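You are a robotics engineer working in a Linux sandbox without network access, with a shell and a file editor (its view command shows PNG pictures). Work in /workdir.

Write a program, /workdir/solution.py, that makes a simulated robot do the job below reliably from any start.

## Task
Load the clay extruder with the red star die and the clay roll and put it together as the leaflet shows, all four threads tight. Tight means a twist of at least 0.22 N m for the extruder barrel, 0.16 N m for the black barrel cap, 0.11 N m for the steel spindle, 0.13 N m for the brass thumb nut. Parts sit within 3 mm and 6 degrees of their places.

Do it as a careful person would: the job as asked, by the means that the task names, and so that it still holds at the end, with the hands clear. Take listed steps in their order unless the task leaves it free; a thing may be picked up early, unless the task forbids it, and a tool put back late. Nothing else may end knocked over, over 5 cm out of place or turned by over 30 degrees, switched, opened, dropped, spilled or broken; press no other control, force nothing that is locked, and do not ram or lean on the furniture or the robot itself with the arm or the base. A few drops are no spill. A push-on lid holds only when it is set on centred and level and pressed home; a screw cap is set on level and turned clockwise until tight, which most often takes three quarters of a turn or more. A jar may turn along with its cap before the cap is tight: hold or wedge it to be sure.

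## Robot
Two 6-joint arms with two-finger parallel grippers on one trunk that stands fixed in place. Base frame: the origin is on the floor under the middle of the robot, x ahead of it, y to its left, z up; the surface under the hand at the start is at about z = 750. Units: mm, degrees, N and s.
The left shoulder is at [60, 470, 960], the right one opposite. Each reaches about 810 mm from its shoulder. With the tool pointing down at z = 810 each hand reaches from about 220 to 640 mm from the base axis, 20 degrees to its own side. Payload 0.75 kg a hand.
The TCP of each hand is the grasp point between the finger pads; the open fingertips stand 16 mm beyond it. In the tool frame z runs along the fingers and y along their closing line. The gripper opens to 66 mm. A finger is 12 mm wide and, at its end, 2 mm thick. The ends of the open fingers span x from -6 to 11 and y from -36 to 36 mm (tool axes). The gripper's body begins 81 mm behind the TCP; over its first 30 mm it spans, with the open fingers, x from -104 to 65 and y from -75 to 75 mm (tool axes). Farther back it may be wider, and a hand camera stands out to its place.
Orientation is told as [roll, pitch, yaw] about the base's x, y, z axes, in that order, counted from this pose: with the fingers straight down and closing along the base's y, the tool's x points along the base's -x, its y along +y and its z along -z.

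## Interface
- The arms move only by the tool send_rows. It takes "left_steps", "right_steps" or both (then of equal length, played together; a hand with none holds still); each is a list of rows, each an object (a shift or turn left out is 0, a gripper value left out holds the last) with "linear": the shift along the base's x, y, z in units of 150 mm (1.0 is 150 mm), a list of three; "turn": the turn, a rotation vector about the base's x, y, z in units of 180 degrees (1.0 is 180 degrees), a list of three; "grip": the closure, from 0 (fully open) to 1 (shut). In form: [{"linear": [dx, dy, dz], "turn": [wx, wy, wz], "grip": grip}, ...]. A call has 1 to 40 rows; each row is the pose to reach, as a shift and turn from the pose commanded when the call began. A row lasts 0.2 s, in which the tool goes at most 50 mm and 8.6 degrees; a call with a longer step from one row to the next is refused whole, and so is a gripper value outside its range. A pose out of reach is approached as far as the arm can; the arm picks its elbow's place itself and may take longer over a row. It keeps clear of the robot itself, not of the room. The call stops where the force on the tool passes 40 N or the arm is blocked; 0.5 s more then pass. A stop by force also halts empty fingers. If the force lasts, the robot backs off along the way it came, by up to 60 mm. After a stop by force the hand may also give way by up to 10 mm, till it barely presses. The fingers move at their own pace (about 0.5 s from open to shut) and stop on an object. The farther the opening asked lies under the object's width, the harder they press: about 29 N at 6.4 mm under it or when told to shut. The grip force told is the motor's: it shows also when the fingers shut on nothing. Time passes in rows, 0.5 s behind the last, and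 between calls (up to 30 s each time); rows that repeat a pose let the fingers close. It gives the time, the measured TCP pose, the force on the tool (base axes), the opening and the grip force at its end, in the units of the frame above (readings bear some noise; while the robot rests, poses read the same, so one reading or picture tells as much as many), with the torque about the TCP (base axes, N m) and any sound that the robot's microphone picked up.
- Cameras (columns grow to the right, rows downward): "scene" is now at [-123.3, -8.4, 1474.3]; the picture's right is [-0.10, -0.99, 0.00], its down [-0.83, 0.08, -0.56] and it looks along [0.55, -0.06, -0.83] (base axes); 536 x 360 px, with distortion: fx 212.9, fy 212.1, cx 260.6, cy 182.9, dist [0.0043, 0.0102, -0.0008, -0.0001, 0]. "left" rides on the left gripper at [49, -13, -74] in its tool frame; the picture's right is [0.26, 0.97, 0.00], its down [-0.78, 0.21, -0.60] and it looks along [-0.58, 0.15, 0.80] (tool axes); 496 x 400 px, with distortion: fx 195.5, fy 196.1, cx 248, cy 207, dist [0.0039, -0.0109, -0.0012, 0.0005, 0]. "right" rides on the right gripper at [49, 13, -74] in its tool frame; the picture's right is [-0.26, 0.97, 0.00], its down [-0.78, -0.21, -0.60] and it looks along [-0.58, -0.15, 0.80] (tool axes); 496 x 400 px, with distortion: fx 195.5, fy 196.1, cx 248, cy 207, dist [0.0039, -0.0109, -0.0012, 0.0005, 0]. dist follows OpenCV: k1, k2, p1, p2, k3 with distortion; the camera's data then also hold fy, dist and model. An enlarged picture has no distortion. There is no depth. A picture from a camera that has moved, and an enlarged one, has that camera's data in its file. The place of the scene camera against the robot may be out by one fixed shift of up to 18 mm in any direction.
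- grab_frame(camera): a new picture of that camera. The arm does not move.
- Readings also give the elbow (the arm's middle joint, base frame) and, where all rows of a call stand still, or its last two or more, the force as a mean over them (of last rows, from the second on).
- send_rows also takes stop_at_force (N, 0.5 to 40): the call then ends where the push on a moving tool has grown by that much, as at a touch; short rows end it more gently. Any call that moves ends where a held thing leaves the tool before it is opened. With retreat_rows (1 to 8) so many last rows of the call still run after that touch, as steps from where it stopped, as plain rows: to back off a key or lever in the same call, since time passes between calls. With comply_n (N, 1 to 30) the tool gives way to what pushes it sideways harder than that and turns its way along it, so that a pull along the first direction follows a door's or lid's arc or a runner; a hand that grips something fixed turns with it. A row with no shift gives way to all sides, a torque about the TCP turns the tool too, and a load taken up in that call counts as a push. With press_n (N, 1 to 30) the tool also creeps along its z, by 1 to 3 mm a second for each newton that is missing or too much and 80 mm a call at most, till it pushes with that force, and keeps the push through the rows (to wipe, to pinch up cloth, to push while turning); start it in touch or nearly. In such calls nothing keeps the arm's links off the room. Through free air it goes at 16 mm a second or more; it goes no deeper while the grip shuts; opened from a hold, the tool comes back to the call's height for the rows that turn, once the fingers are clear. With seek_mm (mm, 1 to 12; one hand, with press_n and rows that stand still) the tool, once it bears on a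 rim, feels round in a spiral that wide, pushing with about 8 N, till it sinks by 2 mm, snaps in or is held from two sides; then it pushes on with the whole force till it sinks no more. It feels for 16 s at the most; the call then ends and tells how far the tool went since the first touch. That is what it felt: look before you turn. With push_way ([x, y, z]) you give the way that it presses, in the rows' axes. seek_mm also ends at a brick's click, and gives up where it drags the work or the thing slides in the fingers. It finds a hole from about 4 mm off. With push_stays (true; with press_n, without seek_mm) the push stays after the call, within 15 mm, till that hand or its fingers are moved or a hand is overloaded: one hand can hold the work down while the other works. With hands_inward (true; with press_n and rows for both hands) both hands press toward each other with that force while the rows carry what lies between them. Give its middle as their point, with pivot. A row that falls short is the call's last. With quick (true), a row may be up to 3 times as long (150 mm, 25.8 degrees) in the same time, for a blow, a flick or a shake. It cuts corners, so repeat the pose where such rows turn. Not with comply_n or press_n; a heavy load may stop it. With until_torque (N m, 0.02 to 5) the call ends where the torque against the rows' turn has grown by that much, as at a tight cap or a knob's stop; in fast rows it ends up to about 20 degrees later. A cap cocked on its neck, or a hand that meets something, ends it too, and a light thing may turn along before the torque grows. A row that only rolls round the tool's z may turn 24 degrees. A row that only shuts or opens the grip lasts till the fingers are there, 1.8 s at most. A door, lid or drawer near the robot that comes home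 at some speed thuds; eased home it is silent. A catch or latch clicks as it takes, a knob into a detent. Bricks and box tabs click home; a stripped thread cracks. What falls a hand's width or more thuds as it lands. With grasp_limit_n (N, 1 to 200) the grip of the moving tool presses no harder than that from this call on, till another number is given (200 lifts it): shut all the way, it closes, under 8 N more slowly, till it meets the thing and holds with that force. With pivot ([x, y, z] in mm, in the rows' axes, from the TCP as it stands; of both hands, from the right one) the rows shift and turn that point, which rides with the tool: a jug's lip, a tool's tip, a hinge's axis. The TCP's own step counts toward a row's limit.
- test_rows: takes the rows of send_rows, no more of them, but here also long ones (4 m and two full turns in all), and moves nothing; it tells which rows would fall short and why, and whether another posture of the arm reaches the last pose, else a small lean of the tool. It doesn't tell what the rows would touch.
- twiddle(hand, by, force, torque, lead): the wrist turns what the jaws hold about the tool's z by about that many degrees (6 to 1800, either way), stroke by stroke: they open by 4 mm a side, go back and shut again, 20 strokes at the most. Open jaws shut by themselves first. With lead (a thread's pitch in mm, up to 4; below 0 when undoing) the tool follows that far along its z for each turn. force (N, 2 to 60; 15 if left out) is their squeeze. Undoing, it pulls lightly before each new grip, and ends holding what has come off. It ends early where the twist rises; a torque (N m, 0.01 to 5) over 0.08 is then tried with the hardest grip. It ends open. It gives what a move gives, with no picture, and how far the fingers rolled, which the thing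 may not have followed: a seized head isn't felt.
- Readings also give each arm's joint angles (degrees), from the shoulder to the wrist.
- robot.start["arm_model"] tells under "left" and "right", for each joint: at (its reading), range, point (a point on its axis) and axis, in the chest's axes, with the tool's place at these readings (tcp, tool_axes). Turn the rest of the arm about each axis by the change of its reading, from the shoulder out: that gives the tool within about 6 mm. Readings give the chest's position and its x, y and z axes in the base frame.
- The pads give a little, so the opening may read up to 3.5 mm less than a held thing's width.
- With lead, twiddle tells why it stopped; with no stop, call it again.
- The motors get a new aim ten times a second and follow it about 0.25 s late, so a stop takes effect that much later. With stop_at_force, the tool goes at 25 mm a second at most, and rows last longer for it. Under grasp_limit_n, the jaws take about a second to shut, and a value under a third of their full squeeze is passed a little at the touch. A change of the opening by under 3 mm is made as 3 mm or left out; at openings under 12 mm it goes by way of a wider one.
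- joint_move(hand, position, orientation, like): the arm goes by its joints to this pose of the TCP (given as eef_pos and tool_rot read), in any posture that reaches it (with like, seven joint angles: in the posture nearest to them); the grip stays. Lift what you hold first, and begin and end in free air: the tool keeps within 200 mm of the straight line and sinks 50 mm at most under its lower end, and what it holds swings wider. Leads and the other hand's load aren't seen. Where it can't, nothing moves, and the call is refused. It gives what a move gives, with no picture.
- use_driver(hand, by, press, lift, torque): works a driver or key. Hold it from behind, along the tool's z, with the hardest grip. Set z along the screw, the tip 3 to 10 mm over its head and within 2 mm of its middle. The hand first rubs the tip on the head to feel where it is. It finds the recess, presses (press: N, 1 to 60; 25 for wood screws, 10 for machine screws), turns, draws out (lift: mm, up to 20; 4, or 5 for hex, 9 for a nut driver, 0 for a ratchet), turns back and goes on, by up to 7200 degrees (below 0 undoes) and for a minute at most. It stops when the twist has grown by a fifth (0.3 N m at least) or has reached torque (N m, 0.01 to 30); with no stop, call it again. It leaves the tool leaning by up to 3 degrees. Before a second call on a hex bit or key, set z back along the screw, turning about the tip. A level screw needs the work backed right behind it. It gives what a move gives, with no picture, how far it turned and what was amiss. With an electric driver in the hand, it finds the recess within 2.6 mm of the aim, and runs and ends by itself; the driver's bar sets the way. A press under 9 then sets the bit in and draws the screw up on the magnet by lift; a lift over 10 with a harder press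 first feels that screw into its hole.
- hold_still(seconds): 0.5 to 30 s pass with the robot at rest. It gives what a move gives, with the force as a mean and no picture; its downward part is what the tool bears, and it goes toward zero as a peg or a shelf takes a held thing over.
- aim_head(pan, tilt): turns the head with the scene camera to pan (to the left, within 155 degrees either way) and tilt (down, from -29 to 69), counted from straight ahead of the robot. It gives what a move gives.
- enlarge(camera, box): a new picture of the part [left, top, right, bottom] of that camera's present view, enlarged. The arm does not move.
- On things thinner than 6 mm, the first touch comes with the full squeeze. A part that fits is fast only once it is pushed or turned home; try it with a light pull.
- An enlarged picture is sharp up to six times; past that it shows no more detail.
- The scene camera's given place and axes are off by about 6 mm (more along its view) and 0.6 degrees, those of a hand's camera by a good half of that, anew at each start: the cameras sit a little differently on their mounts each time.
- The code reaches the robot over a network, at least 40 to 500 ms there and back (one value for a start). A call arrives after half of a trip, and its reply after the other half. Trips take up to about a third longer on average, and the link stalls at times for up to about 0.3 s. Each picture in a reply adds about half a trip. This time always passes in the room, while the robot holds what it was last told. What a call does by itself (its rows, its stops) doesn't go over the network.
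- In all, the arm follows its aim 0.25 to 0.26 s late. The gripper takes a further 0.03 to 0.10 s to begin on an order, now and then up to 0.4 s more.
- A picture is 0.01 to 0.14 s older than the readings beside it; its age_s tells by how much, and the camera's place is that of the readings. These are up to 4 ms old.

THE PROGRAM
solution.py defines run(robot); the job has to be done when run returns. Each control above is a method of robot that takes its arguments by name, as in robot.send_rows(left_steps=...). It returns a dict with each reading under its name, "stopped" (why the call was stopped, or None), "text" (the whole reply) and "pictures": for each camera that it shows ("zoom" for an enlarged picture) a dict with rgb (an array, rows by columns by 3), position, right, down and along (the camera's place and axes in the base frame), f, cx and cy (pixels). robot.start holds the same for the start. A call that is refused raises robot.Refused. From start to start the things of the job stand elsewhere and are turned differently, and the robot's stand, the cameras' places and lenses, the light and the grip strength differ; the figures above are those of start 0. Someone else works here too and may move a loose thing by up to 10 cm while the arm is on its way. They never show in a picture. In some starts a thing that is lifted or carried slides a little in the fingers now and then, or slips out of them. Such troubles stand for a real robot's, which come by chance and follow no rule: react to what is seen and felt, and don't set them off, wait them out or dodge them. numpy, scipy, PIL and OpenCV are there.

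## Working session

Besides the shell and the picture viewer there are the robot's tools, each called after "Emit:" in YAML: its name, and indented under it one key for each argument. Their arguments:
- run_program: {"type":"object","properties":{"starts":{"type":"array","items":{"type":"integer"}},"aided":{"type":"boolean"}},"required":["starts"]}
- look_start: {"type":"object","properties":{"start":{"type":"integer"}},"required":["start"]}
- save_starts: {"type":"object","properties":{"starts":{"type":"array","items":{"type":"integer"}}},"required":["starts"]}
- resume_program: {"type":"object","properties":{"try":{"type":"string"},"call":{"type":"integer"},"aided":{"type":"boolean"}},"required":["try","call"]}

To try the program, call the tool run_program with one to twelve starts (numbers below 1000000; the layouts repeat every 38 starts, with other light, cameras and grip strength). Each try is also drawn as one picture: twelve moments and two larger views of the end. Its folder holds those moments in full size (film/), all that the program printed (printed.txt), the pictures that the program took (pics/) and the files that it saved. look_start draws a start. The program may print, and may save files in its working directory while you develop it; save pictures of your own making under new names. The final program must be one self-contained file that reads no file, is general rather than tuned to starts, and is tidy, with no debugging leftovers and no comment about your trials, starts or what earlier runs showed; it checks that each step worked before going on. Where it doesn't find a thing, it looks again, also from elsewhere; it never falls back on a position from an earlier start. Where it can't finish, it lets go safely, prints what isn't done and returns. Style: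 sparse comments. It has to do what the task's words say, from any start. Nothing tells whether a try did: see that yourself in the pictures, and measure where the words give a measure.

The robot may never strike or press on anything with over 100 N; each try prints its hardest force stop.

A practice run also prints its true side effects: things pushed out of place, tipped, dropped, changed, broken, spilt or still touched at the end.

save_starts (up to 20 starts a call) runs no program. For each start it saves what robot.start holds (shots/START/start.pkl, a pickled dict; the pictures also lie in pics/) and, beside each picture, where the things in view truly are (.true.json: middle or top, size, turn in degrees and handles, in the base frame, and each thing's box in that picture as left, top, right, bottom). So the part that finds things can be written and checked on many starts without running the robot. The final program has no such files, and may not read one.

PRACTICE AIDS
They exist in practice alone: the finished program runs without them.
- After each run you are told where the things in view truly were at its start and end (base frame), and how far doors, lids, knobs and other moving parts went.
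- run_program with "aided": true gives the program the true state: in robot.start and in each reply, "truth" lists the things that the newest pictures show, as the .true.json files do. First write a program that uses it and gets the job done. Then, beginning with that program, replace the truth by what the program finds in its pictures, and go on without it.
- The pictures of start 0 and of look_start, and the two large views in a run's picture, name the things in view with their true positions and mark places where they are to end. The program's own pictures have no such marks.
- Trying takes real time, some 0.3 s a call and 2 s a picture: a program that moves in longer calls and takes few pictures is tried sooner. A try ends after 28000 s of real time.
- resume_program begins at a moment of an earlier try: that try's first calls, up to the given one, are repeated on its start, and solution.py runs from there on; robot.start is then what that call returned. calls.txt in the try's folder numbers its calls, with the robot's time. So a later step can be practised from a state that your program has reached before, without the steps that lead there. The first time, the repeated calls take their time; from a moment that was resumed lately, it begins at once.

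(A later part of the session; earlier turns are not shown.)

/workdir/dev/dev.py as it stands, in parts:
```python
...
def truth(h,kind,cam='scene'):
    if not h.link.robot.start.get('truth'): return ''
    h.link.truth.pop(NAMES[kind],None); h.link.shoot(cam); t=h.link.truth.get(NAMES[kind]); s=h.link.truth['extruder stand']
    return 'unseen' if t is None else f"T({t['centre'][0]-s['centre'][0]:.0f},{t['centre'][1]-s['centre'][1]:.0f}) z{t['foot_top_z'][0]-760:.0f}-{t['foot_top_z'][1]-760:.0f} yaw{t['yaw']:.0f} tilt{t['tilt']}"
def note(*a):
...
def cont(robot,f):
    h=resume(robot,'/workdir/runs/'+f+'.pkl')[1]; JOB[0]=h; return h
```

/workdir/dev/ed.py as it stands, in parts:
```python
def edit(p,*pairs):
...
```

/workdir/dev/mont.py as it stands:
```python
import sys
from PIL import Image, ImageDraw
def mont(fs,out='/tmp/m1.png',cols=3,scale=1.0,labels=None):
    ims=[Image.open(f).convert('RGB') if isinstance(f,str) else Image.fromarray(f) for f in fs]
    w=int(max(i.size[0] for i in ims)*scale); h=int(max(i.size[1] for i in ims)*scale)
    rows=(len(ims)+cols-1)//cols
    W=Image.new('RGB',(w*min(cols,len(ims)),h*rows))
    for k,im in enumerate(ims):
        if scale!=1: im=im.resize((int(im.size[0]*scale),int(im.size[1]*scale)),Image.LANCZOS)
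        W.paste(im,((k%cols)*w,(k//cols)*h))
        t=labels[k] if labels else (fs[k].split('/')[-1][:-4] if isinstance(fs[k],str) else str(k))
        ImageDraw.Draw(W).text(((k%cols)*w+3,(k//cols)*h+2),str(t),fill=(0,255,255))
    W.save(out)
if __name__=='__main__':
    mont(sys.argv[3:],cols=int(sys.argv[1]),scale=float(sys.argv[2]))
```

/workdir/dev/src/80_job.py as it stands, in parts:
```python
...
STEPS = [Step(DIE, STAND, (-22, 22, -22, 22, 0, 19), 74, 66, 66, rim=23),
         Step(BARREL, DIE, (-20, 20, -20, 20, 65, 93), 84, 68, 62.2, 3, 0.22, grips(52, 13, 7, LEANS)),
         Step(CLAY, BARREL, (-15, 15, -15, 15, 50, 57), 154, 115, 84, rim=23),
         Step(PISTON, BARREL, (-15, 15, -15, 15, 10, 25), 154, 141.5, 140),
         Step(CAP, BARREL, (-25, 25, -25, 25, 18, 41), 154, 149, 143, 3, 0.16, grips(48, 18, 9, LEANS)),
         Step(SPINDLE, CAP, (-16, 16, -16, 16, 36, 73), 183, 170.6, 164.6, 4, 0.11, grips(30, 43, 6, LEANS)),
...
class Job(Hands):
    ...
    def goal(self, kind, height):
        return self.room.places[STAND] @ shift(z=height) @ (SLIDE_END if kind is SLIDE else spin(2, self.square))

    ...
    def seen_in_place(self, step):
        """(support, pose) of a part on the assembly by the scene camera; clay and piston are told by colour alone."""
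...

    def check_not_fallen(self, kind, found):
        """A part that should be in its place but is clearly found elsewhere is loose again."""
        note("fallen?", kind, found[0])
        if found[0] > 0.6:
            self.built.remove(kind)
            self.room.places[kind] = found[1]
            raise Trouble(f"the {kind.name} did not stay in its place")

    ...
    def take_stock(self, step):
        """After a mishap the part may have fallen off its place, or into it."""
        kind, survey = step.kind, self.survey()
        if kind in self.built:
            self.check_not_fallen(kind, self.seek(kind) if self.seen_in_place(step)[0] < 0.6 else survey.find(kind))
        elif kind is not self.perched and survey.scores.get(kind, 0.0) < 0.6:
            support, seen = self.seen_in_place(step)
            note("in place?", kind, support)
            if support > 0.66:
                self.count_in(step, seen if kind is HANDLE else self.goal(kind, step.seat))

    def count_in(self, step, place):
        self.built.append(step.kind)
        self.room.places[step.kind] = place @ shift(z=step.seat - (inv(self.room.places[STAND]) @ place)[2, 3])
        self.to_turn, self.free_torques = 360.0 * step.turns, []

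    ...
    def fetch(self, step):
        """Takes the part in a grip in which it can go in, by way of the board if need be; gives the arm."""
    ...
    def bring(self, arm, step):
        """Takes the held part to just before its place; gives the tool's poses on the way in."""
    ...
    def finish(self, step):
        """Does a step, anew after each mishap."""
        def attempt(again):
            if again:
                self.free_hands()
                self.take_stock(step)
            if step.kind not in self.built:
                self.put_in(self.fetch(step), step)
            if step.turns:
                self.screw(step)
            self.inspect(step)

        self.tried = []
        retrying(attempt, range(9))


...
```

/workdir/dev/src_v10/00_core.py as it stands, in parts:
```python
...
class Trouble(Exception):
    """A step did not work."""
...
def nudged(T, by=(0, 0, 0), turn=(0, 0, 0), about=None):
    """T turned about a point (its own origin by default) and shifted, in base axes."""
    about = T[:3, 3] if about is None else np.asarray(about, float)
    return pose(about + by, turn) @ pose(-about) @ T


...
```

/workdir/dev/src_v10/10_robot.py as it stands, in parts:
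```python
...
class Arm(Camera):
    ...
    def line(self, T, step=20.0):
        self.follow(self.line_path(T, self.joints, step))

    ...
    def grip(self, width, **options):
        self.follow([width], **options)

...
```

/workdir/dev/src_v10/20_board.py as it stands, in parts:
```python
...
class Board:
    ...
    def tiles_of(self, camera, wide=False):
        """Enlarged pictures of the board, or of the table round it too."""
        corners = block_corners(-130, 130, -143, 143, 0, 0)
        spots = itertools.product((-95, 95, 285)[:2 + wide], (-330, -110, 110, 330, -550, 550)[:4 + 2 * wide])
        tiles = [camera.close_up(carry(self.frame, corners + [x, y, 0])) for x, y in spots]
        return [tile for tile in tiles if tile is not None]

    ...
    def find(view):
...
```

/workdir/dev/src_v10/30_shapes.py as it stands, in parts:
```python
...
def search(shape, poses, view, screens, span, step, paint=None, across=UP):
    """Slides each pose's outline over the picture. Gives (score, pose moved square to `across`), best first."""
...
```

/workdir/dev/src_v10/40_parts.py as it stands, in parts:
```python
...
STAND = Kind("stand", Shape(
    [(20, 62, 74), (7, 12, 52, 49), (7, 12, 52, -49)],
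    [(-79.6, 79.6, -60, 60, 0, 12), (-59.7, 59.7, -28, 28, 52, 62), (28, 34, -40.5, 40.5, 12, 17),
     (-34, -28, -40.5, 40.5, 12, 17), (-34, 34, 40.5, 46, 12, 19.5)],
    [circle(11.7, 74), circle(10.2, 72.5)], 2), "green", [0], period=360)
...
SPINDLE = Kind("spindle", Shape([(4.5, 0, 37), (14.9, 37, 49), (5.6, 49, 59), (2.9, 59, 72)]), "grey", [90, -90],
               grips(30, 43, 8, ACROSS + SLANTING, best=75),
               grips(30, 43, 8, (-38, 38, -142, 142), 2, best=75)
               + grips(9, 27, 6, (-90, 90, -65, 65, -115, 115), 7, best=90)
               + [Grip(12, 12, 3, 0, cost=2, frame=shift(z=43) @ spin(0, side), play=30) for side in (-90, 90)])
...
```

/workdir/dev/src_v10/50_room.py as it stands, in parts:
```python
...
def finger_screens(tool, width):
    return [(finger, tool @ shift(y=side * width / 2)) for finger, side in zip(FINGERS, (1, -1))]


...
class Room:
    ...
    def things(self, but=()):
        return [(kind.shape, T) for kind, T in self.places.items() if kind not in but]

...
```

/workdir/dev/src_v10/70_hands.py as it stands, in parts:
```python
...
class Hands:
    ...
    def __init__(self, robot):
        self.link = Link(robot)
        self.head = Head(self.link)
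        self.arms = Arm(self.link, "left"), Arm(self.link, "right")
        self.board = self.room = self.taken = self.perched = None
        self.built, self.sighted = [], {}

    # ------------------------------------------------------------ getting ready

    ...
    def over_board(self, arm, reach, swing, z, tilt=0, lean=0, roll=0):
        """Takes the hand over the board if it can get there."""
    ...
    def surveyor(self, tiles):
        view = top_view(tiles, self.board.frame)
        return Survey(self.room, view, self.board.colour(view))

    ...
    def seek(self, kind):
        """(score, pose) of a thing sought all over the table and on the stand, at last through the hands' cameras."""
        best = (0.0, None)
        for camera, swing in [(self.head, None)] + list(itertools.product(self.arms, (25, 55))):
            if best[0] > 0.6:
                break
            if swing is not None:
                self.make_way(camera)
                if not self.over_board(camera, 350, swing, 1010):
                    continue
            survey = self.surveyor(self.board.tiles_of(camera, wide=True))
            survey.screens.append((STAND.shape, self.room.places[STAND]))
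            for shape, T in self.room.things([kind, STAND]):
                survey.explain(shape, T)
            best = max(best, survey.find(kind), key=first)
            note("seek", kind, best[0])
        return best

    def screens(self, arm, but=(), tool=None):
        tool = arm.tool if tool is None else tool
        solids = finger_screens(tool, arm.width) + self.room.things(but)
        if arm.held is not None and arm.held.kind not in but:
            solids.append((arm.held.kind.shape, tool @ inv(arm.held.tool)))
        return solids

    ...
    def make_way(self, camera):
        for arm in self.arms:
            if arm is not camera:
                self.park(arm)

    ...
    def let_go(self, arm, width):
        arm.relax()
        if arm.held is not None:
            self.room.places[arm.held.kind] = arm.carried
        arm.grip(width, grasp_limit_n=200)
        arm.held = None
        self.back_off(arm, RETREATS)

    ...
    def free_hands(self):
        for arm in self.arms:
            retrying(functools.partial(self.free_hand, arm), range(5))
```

```bash
cd /workdir/dev; python3 - <<'E'
from ed import edit
edit('70_hands.py',
("        self.built, self.sighted = [], {}\n","        self.built, self.sighted, self.blanks = [], {}, []\n"),
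('''            if swing is not None:
                self.make_way(camera)
                if not self.over_board(camera, 350, swing, 1010):
                    continue
            survey = self.surveyor(self.board.tiles_of(camera, wide=True))
            survey.screens.append((STAND.shape, self.room.places[STAND]))
            for shape, T in self.room.things([kind, STAND]):
''','''            known = self.room.things([kind, STAND]) + self.blanks
            if swing is not None:
                self.make_way(camera)
                if not self.over_board(camera, 470, swing, 1060, -28):
                    continue
                known += finger_screens(camera.tool, camera.width)
            survey = self.surveyor(self.board.tiles_of(camera, wide=True))
            survey.screens.append((STAND.shape, self.room.places[STAND]))
            for shape, T in known:
'''),
("list(itertools.product(self.arms, (25, 55)))","list(itertools.product(self.arms, (50, 20)))"),
('''            self.perched = None
            raise Trouble(f"the {kind.name} is not where it was")
''','''            self.perched = None
            self.blanks.append((kind.shape, place))
            raise Trouble(f"the {kind.name} is not where it was")
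'''))
edit('80_job.py',
('''    def check_not_fallen(self, kind, found):
        """A part that should be in its place but is clearly found elsewhere is loose again."""
        note("fallen?", kind, found[0])
        if found[0] > 0.6:
''','''    def check_not_fallen(self, kind, found, least=0.6):
        """A part that should be in its place but is more clearly found elsewhere is loose again."""
        note("fallen?", kind, found[0], least)
        if found[0] > least:
'''),
('''            self.check_not_fallen(kind, self.seek(kind) if self.seen_in_place(step)[0] < 0.6 else survey.find(kind))
''','''            support = self.seen_in_place(step)[0]
            found = self.seek(kind) if support < 0.6 else survey.find(kind)
            self.check_not_fallen(kind, found, min(support + 0.1, 0.6) if step.turns else 0.6)
'''),
("        self.tried = []\n        retrying","        self.tried, self.blanks = [], []\n        retrying"))
E
cat > t16.py <<'E'
def run(robot):
    src=os.getcwd().split('_')[-1]
    h=cont(robot,f'046_{src}/cap'); h.blanks=[]
    step=STEPS[5]; h.tried=[]
    arm=h.fetch(step)
    way=h.bring(arm,step)
    S=h.room.places[STAND]; back=h.board.frame[:3,0]; side=h.board.frame[:3,1]
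    T=nudged(way[0],back*70-side*25)
    arm.line(T); arm.line(nudged(T,(0,0,-25))); arm.grip(60); arm.held=None
    h.count_in(step,h.goal(SPINDLE,step.rest)); h.let_go(arm,60)
    note('dropped',truth(h,SPINDLE,arm.name))
    try:
        for s in STEPS[5:6]: h.finish(s)
    except Trouble as t: print('stopped',t)
    h.free_hands(); note('END',*[truth(h,s.kind) for s in STEPS])
E
python3 build.py hooks.py dev.py t15.py t16.py; for s in 41 127 76; do grep -n "SAVED cap" ../runs/046_start$s/log.txt; done; cat ../runs/046_start41/calls.txt | sed -n 395,425p; grep -n "SAVED cap" -B3 ../runs/046_start41/log.txt
```

```text
196:444|587 SAVED cap
204:456|625 SAVED cap
204:447|614 SAVED cap
395 481.5 s send_rows
396 482.5 s send_rows
397 483.7 s send_rows
398 486.1 s send_rows
399 487.4 s send_rows
400 490.3 s joint_move
401 491.3 s joint_move
402 492.4 s hold_still
403 492.5 s enlarge
404 493.7 s joint_move
405 494.6 s joint_move
406 496.6 s send_rows
407 497.6 s send_rows
408 503.2 s send_rows
409 512.0 s send_rows
410 520.9 s send_rows
411 529.7 s send_rows
412 538.5 s send_rows
413 547.1 s send_rows
414 556.3 s send_rows
415 565.1 s send_rows
416 571.5 s send_rows
417 571.6 s grab_frame
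418 573.1 s send_rows
419 573.2 s grab_frame
420 574.6 s send_rows
421 574.7 s grab_frame
422 576.1 s send_rows
423 576.2 s grab_frame
424 577.7 s send_rows
425 577.9 s grab_frame
193-survey sta0.82 die1.25 die1.21 nut1.20 bar1.11 sli1.04 spi0.97
194-443|587 look v48 barrel cap 0.96 [ 0.  -0.2 -0. ] [-0.1  0.1 -0.5]
195-444|587 inspect barrel cap 0.96 [-0.06 -0.06 -0.46] -0.0 T(0,0) z143-183 yaw-108 tilt0
196:444|587 SAVED cap
```

```bash
cd /workdir/runs; awk '$2>584 && $2<592' 046_start41/calls.txt; echo; awk '$2>623 && $2<629' 046_start127/calls.txt; echo;  awk '$2>612 && $2<618' 046_start76/calls.txt
```

```text
431 585.2 s send_rows
432 587.0 s joint_move
433 587.1 s enlarge
434 587.2 s enlarge
435 587.4 s enlarge
436 587.5 s enlarge
437 587.7 s enlarge
438 587.8 s enlarge
439 588.0 s enlarge
440 588.1 s enlarge
441 590.1 s enlarge
442 590.4 s grab_frame
443 590.6 s enlarge
444 591.1 s enlarge
445 591.3 s enlarge
446 591.5 s enlarge
447 591.6 s enlarge
448 591.8 s enlarge

441 624.8 s joint_move
442 624.9 s enlarge
443 625.1 s enlarge
444 625.4 s enlarge
445 625.5 s enlarge
446 625.8 s enlarge
447 626.0 s enlarge
448 626.2 s enlarge
449 626.4 s enlarge
450 628.5 s enlarge
451 628.9 s grab_frame

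433 612.3 s send_rows
434 614.2 s joint_move
435 614.4 s enlarge
436 614.5 s enlarge
437 614.8 s enlarge
438 615.0 s enlarge
439 615.2 s enlarge
440 615.4 s enlarge
441 615.6 s enlarge
442 615.8 s enlarge
443 617.8 s enlarge
```

Emit:
resume_program:
  try: "046_start41"
  call: 442
  aided: true

```text
start 41: the program ran to its end; ended at 938 s after 410 calls; force stops 0; side effects: none; picture: runs/048_start41/film.png
truly, at the start (base frame, mm): extruder stand middle [500.0, 130.0, 797.0], turned -90.0 degrees; red star die middle [559.0, 427.0, 769.0], turned -148.0 degrees; red clay roll middle [554.0, 364.0, 788.0], turned -116.0 degrees; brass piston middle [356.0, 366.0, 772.0], turned -43.0 degrees; orange handle bar middle [491.0, -115.0, 766.0], turned -93.0 degrees; white catch slide middle [361.0, 194.0, 768.0], turned 153.0 degrees; extruder barrel middle [537.0, 256.0, 783.0], turned -128.0 degrees; black barrel cap middle [284.0, 39.0, 780.0], turned -122.0 degrees; steel spindle middle [424.0, -179.0, 775.0], turned 121.0 degrees; brass thumb nut middle [461.0, 5.0, 766.0], turned 81.0 degrees; extruder ware board middle [440.0, 130.0, 763.0], turned -90.0 degrees; yellow square die middle [345.0, 440.0, 769.0], turned -90.0 degrees; blue round die middle [345.0, 290.0, 769.0], turned -90.0 degrees
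truly, at the end (base frame, mm): extruder stand middle [500.0, 130.0, 797.0], turned -90.0 degrees; brass piston middle [500.0, 131.0, 912.0], turned 166.0 degrees; orange handle bar middle [491.0, -115.0, 766.0], turned -93.0 degrees; white catch slide middle [361.0, 194.0, 768.0], turned 153.0 degrees; extruder barrel middle [500.0, 130.0, 868.0], turned 126.0 degrees; black barrel cap middle [500.0, 130.0, 923.0], turned -105.0 degrees; steel spindle middle [570.0, 104.0, 796.0], turned -120.0 degrees; brass thumb nut middle [461.0, 5.0, 766.0], turned 81.0 degrees; yellow square die middle [345.0, 440.0, 769.0], turned -90.0 degrees; blue round die middle [345.0, 290.0, 769.0], turned -90.0 degrees
Setback: the spindle is not where it should be.
Setback: the spindle did not stay in its place.
Setback: the spindle is not where it was.
Setback: neither hand can take the spindle.
Setback: the spindle is not where it was.
Setback: neither hand can take the spindle.
Setback: the spindle is not where it was.
Setback: neither hand can take the spindle.
Setback: neither hand can take the spindle.
stopped neither hand can take the spindle
```

Emit:
resume_program:
  try: "046_start127"
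  call: 451
  aided: true

```text
start 127: the program ran to its end; ended at 1120 s after 547 calls; force stops 0; side effects: none; picture: runs/049_start127/film.png
truly, at the start (base frame, mm): extruder stand middle [514.0, 102.0, 797.0], turned -73.0 degrees; red star die middle [445.0, 347.0, 769.0], turned -68.0 degrees; red clay roll middle [457.0, -95.0, 788.0], turned 14.0 degrees; brass piston middle [340.0, 249.0, 772.0], turned -41.0 degrees; orange handle bar middle [437.0, -291.0, 766.0], turned 162.0 degrees; white catch slide middle [360.0, -40.0, 768.0], turned -94.0 degrees; extruder barrel middle [517.0, 365.0, 783.0], turned 100.0 degrees; black barrel cap middle [388.0, -127.0, 780.0], turned 175.0 degrees; steel spindle middle [584.0, -288.0, 775.0], turned -19.0 degrees; brass thumb nut middle [475.0, -157.0, 766.0], turned -70.0 degrees; blue round die middle [345.0, 190.0, 769.0], turned -90.0 degrees; yellow square die middle [345.0, 340.0, 769.0], turned -90.0 degrees; extruder ware board middle [440.0, 30.0, 763.0], turned -90.0 degrees
truly, at the end (base frame, mm): extruder stand middle [514.0, 102.0, 797.0], turned -74.0 degrees; red clay roll middle [513.0, 103.0, 872.0], turned 39.0 degrees; brass piston middle [514.0, 102.0, 912.0], turned 170.0 degrees; orange handle bar middle [437.0, -291.0, 766.0], turned 162.0 degrees; white catch slide middle [360.0, -40.0, 768.0], turned -94.0 degrees; extruder barrel middle [514.0, 102.0, 868.0], turned 175.0 degrees; black barrel cap middle [514.0, 102.0, 923.0], turned 173.0 degrees; brass thumb nut middle [475.0, -157.0, 766.0], turned -70.0 degrees; yellow square die middle [345.0, 340.0, 769.0], turned -90.0 degrees; blue round die middle [345.0, 190.0, 769.0], turned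 -90.0 degrees
Setback: the spindle is not where it should be.
Setback: the spindle did not stay in its place.
Setback: neither hand can take the spindle.
Setback: the spindle is not where it was.
Setback: neither hand can take the spindle.
Setback: neither hand can take the spindle.
Setback: neither hand can take the spindle.
Setback: neither hand can take the spindle.
Setback: neither hand can take the spindle.
stopped neither hand can take the spindle
```

```bash
cd /workdir/runs; for d in 048_start41 049_start127; do grep -v "settle" $d/log.txt | sed -n '/dropped/,$p' | head -40 | cut -c1-170; done; cd ../dev; python3 mont.py 2 0.5 $(ls ../runs/048_start41/v*survey.jpg | sed -n 3,7p) $(ls ../runs/049_start127/v*survey.jpg | sed -n 4,8p)
```

```text
481|627 dropped T(70,-26) z0-71 yaw-120 tilt0
482|627 look v5 spindle 0.18 [-0. -0. -0.] [0.  0.3 0.6]
482|627 absent spindle 0.18
482|627 strokes left -28 3.57 120 [ 47.36  31.12  64.95 -26.8   74.    72.29] [ 28.28  32.87  61.94  27.17  77.35 -76.25]
489|638 look v6 spindle 0.26 [-0.  0. -0.] [ 0.4  0.8 -0. ]
489|638 TROUBLE the spindle is not where it should be screw/find_axis Trouble
survey sta0.79 die1.25 die1.21 nut1.19 bar1.13 sli1.08
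502|644 look v8 spindle 0.2 [-0.  0. -0.] [ 0.  -0.1  0.2]
520|644 seek spindle 0.55
536|659 seek spindle 0.55
548|669 seek spindle 0.61
548|669 fallen? spindle 0.61 0.3
548|669 TROUBLE the spindle did not stay in its place take_stock/check_not_fallen Trouble
survey sta0.80 die1.21 die1.19 nut1.19 bar1.07 sli1.07 spi0.56[30]
561|680 look v13 spindle 0.21 [-0. -0. -0.] [3.  1.6 0.4]
561|680 in place? spindle 0.21
survey sta0.80 die1.23 die1.19 nut1.18 bar1.09 sli1.06 spi0.86[30]
569|680 plan spindle 14.58 3.28 left 0 [-0. 25. 43.] [303.5   56.94 799.9 ]
573|696 look v15 spindle 0.33 [ 0.2 -0.7 -8.6] [-4.1  3.5 -0.1]
573|696 look v15 spindle 0.33 wide [-4.   4.2 -0.3]
573|696 TROUBLE the spindle is not where it was fetch/pick/sight Trouble
survey sta0.80 die1.21 nut1.20 die1.19 bar1.07 sli1.07 spi0.53[54]
586|705 look v17 spindle 0.21 [0. 0. 0.] [3.  1.7 2.5]
586|705 in place? spindle 0.21
survey sta0.80 die1.25 die1.19 nut1.19 sli1.09 bar1.07 spi0.52[55]
612|705 seek spindle 0.32
628|737 seek spindle 0.32
640|747 seek spindle 0.65
640|747 TROUBLE neither hand can take the spindle fetch/plan Trouble
survey sta0.79 die1.21 die1.19 nut1.19 bar1.11 sli1.08 spi0.52[54]
653|759 look v23 spindle 0.23 [0. 0. 0.] [ 1.9 -0.4  7.8]
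653|759 in place? spindle 0.23
survey sta0.80 die1.25 nut1.19 die1.19 sli1.09 bar1.06 spi0.55[44]
661|759 plan spindle 16.69 3.28 left 0 [ -0. -25.  43.] [314.   63.  799.9]
665|783 look v25 spindle 0.34 [-0.1 -0.4 -1.4] [-3.   4.3  0.2]
665|783 look v25 spindle 0.41 wide [-1.5  8.5 12. ]
665|783 TROUBLE the spindle is not where it was fetch/pick/sight Trouble
survey sta0.79 die1.25 die1.19 nut1.19 bar1.07 sli1.05 spi0.52[55]
678|792 look v27 spindle 0.21 [ 0. -0.  0.] [3.  1.6 0.3]
678|792 in place? spindle 0.21
496|668 dropped T(97,-2) z-13-22 yaw-39 tilt90
497|668 look v5 spindle 0.2 [-0. -0. -0.] [-0.  -0.2 -0.6]
497|668 absent spindle 0.2
497|668 strokes left -40 3.93 120 [ 52.2   37.87  57.62 -39.65  75.24  80.78] [ 26.93  36.95  59.21  39.48  73.59 -79.84]
503|678 look v6 spindle 0.33 [-0. -0. -0.] [-7.8  4.   0. ]
503|678 TROUBLE the spindle is not where it should be screw/find_axis Trouble
survey sta0.84 die1.25 nut1.25 die1.23 bar1.19 sli1.02
516|685 look v8 spindle 0.22 [-0.1 -0.  -0. ] [-1.9 -1.4 -2.6]
534|685 seek spindle 0.3
551|701 seek spindle 0.69
551|701 fallen? spindle 0.69 0.32
551|701 TROUBLE the spindle did not stay in its place take_stock/check_not_fallen Trouble
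survey sta0.84 nut1.25 die1.25 die1.23 bar1.18 sli1.02 spi0.30[451]
564|715 look v12 spindle 0.21 [ 0. -0. -0.] [-0.1 -0.  -0.5]
564|715 in place? spindle 0.21
survey sta0.84 die1.25 nut1.25 die1.23 bar1.17 sli1.02
590|715 seek spindle 0.31
607|756 seek spindle 0.58
620|765 seek spindle 0.65
620|765 TROUBLE neither hand can take the spindle fetch/plan Trouble
survey sta0.84 die1.25 nut1.25 die1.23 bar1.19 sli1.02 spi0.30[451]
633|778 look v18 spindle 0.21 [-0. -0. -0.] [-0.1 -0.  -0.5]
633|778 in place? spindle 0.21
survey sta0.84 die1.25 nut1.25 die1.23 bar1.17 sli1.02 spi0.32[451]
641|778 plan spindle 5.03 3.39 left -90 [-8.   0.  45.5] None
645|807 look v20 spindle 0.16 [-0.4  0.1  0.1] [0.3 0.2 0.2]
645|807 look v20 spindle 0.35 wide [-10.   14.3  -4.4]
645|807 TROUBLE the spindle is not where it was fetch/pick/sight Trouble
survey sta0.84 die1.25 nut1.25 die1.23 bar1.17 sli1.02
658|816 look v22 spindle 0.22 [ 0. -0.  0.] [-0.   0.1 -0.3]
658|816 in place? spindle 0.22
survey sta0.83 die1.25 nut1.25 die1.23 bar1.17 sli1.02
684|816 seek spindle 0.29
701|853 seek spindle 0.59
714|863 seek spindle 0.65
714|863 TROUBLE neither hand can take the spindle fetch/plan Trouble
survey sta0.83 die1.25 nut1.25 die1.23 bar1.19 sli1.02
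727|876 look v28 spindle 0.22 [ 0. -0.  0.] [-0.   0.  -0.4]
727|876 in place? spindle 0.22
survey sta0.83 die1.25 nut1.25 die1.23 bar1.17 sli1.02 spi0.31[451]
```

View /tmp/m1.png

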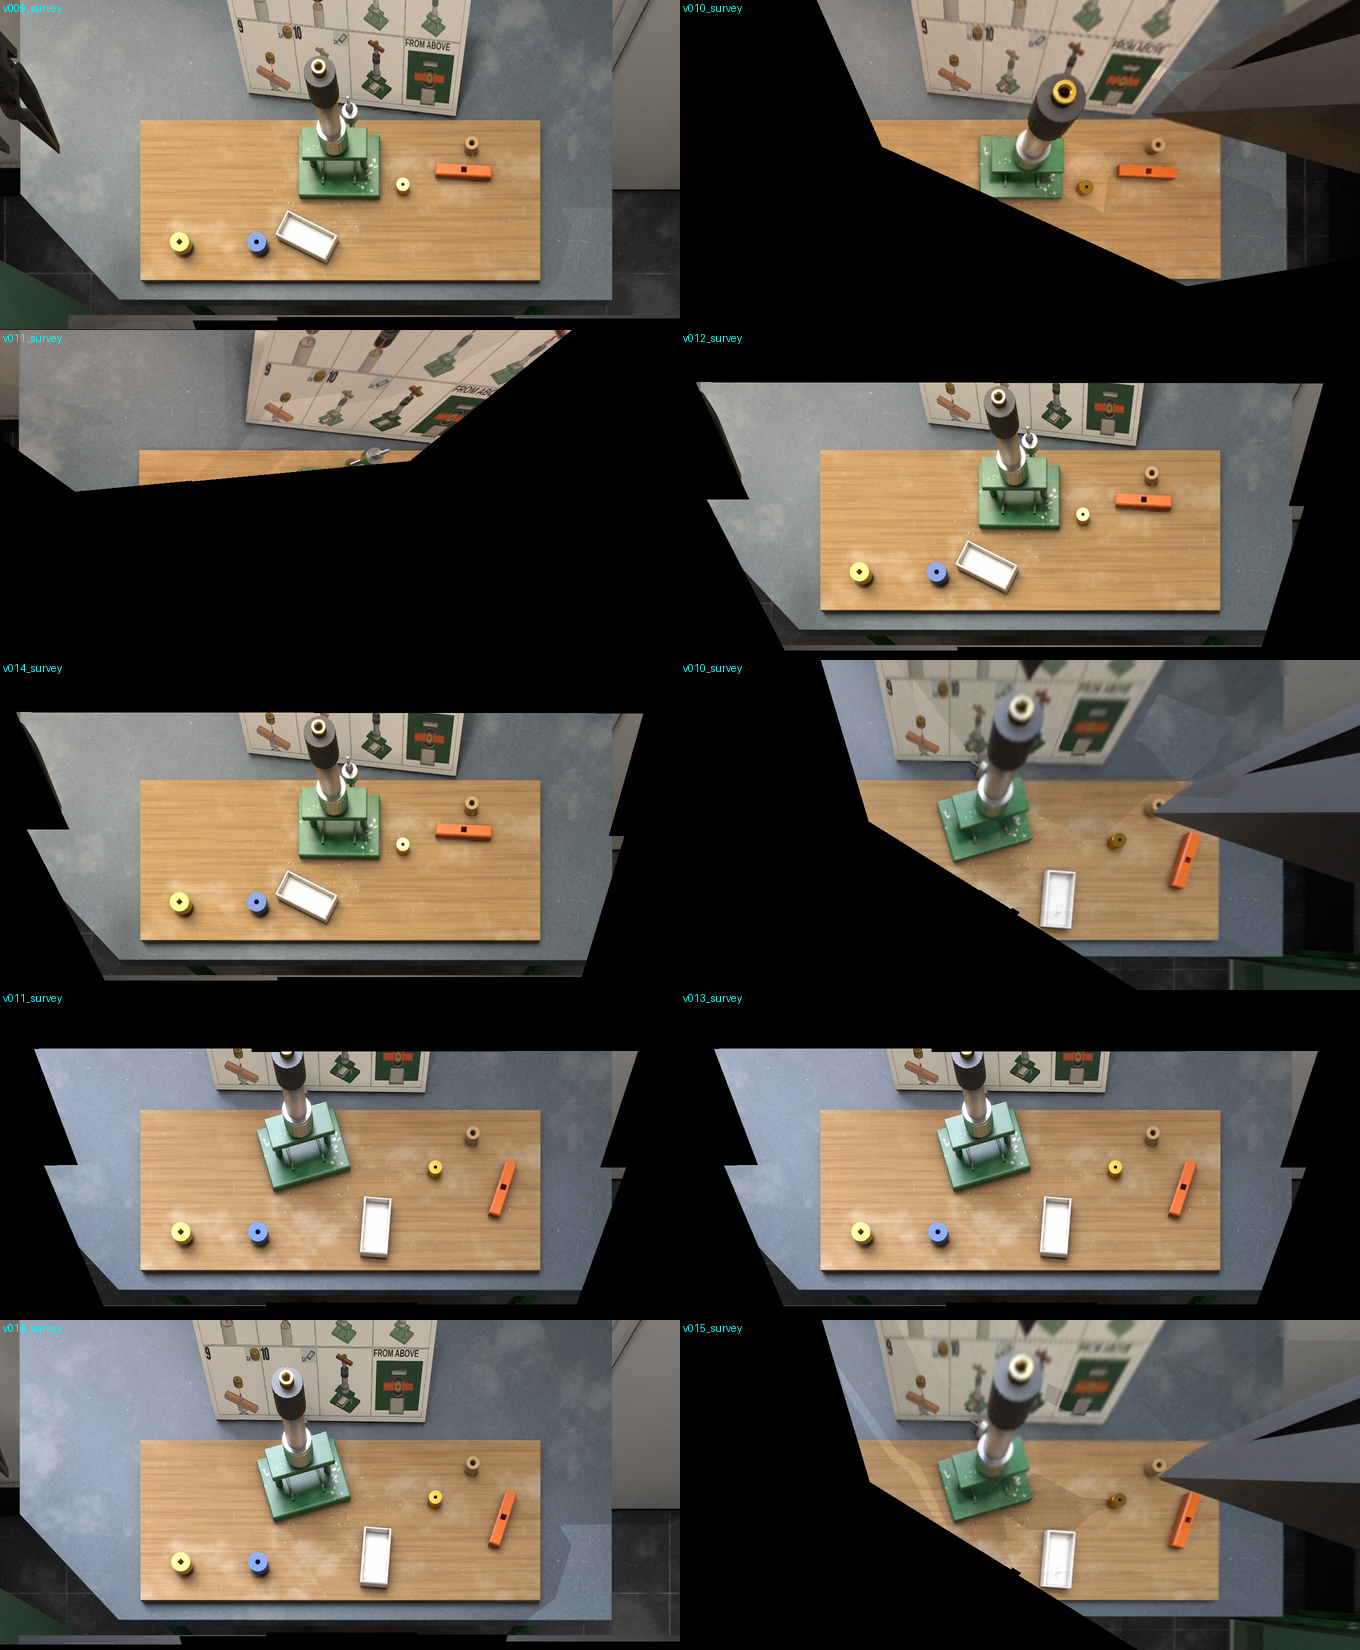

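```bash
cd /workdir/dev; python3 - <<'E'
from ed import edit
edit('70_hands.py',("self.over_board(camera, 470, swing, 1060, -28)","self.over_board(camera, 390, swing, 1040, -12)"),
("(50, 20)))","(55, 25)))"))
E
grep -h " inspect " ../runs/04[0-6]_*/log.txt ../runs/039_*/log.txt | python3 -c "
import sys,re,collections
d=collections.defaultdict(list)
for l in sys.stdin:
    m=re.search(r'inspect (\D+) ([\d.]+)',l); d[m[1]].append(float(m[2]))
for k,v in d.items(): print(k,[round(x,2) for x in sorted(v)[:5]])"
python3 build.py hooks.py dev.py t15.py
```

```text
red star die [0.2, 0.95, 0.95, 0.95, 0.95]
barrel [0.9, 0.9, 0.91, 0.91, 0.94]
clay roll [0.49, 0.77, 1.0, 1.0, 1.0]
piston [0.98, 0.98, 0.98, 0.99, 1.0]
barrel cap [0.92, 0.92, 0.94, 0.94, 0.94]
spindle [0.78, 0.79, 0.79, 0.79, 0.79]
handle bar [0.7, 0.71, 0.72, 0.73, 0.73]
thumb nut [0.83, 0.84, 0.87, 0.92, 0.93]
catch slide [0.94, 0.94, 0.95, 0.96, 0.96]
```

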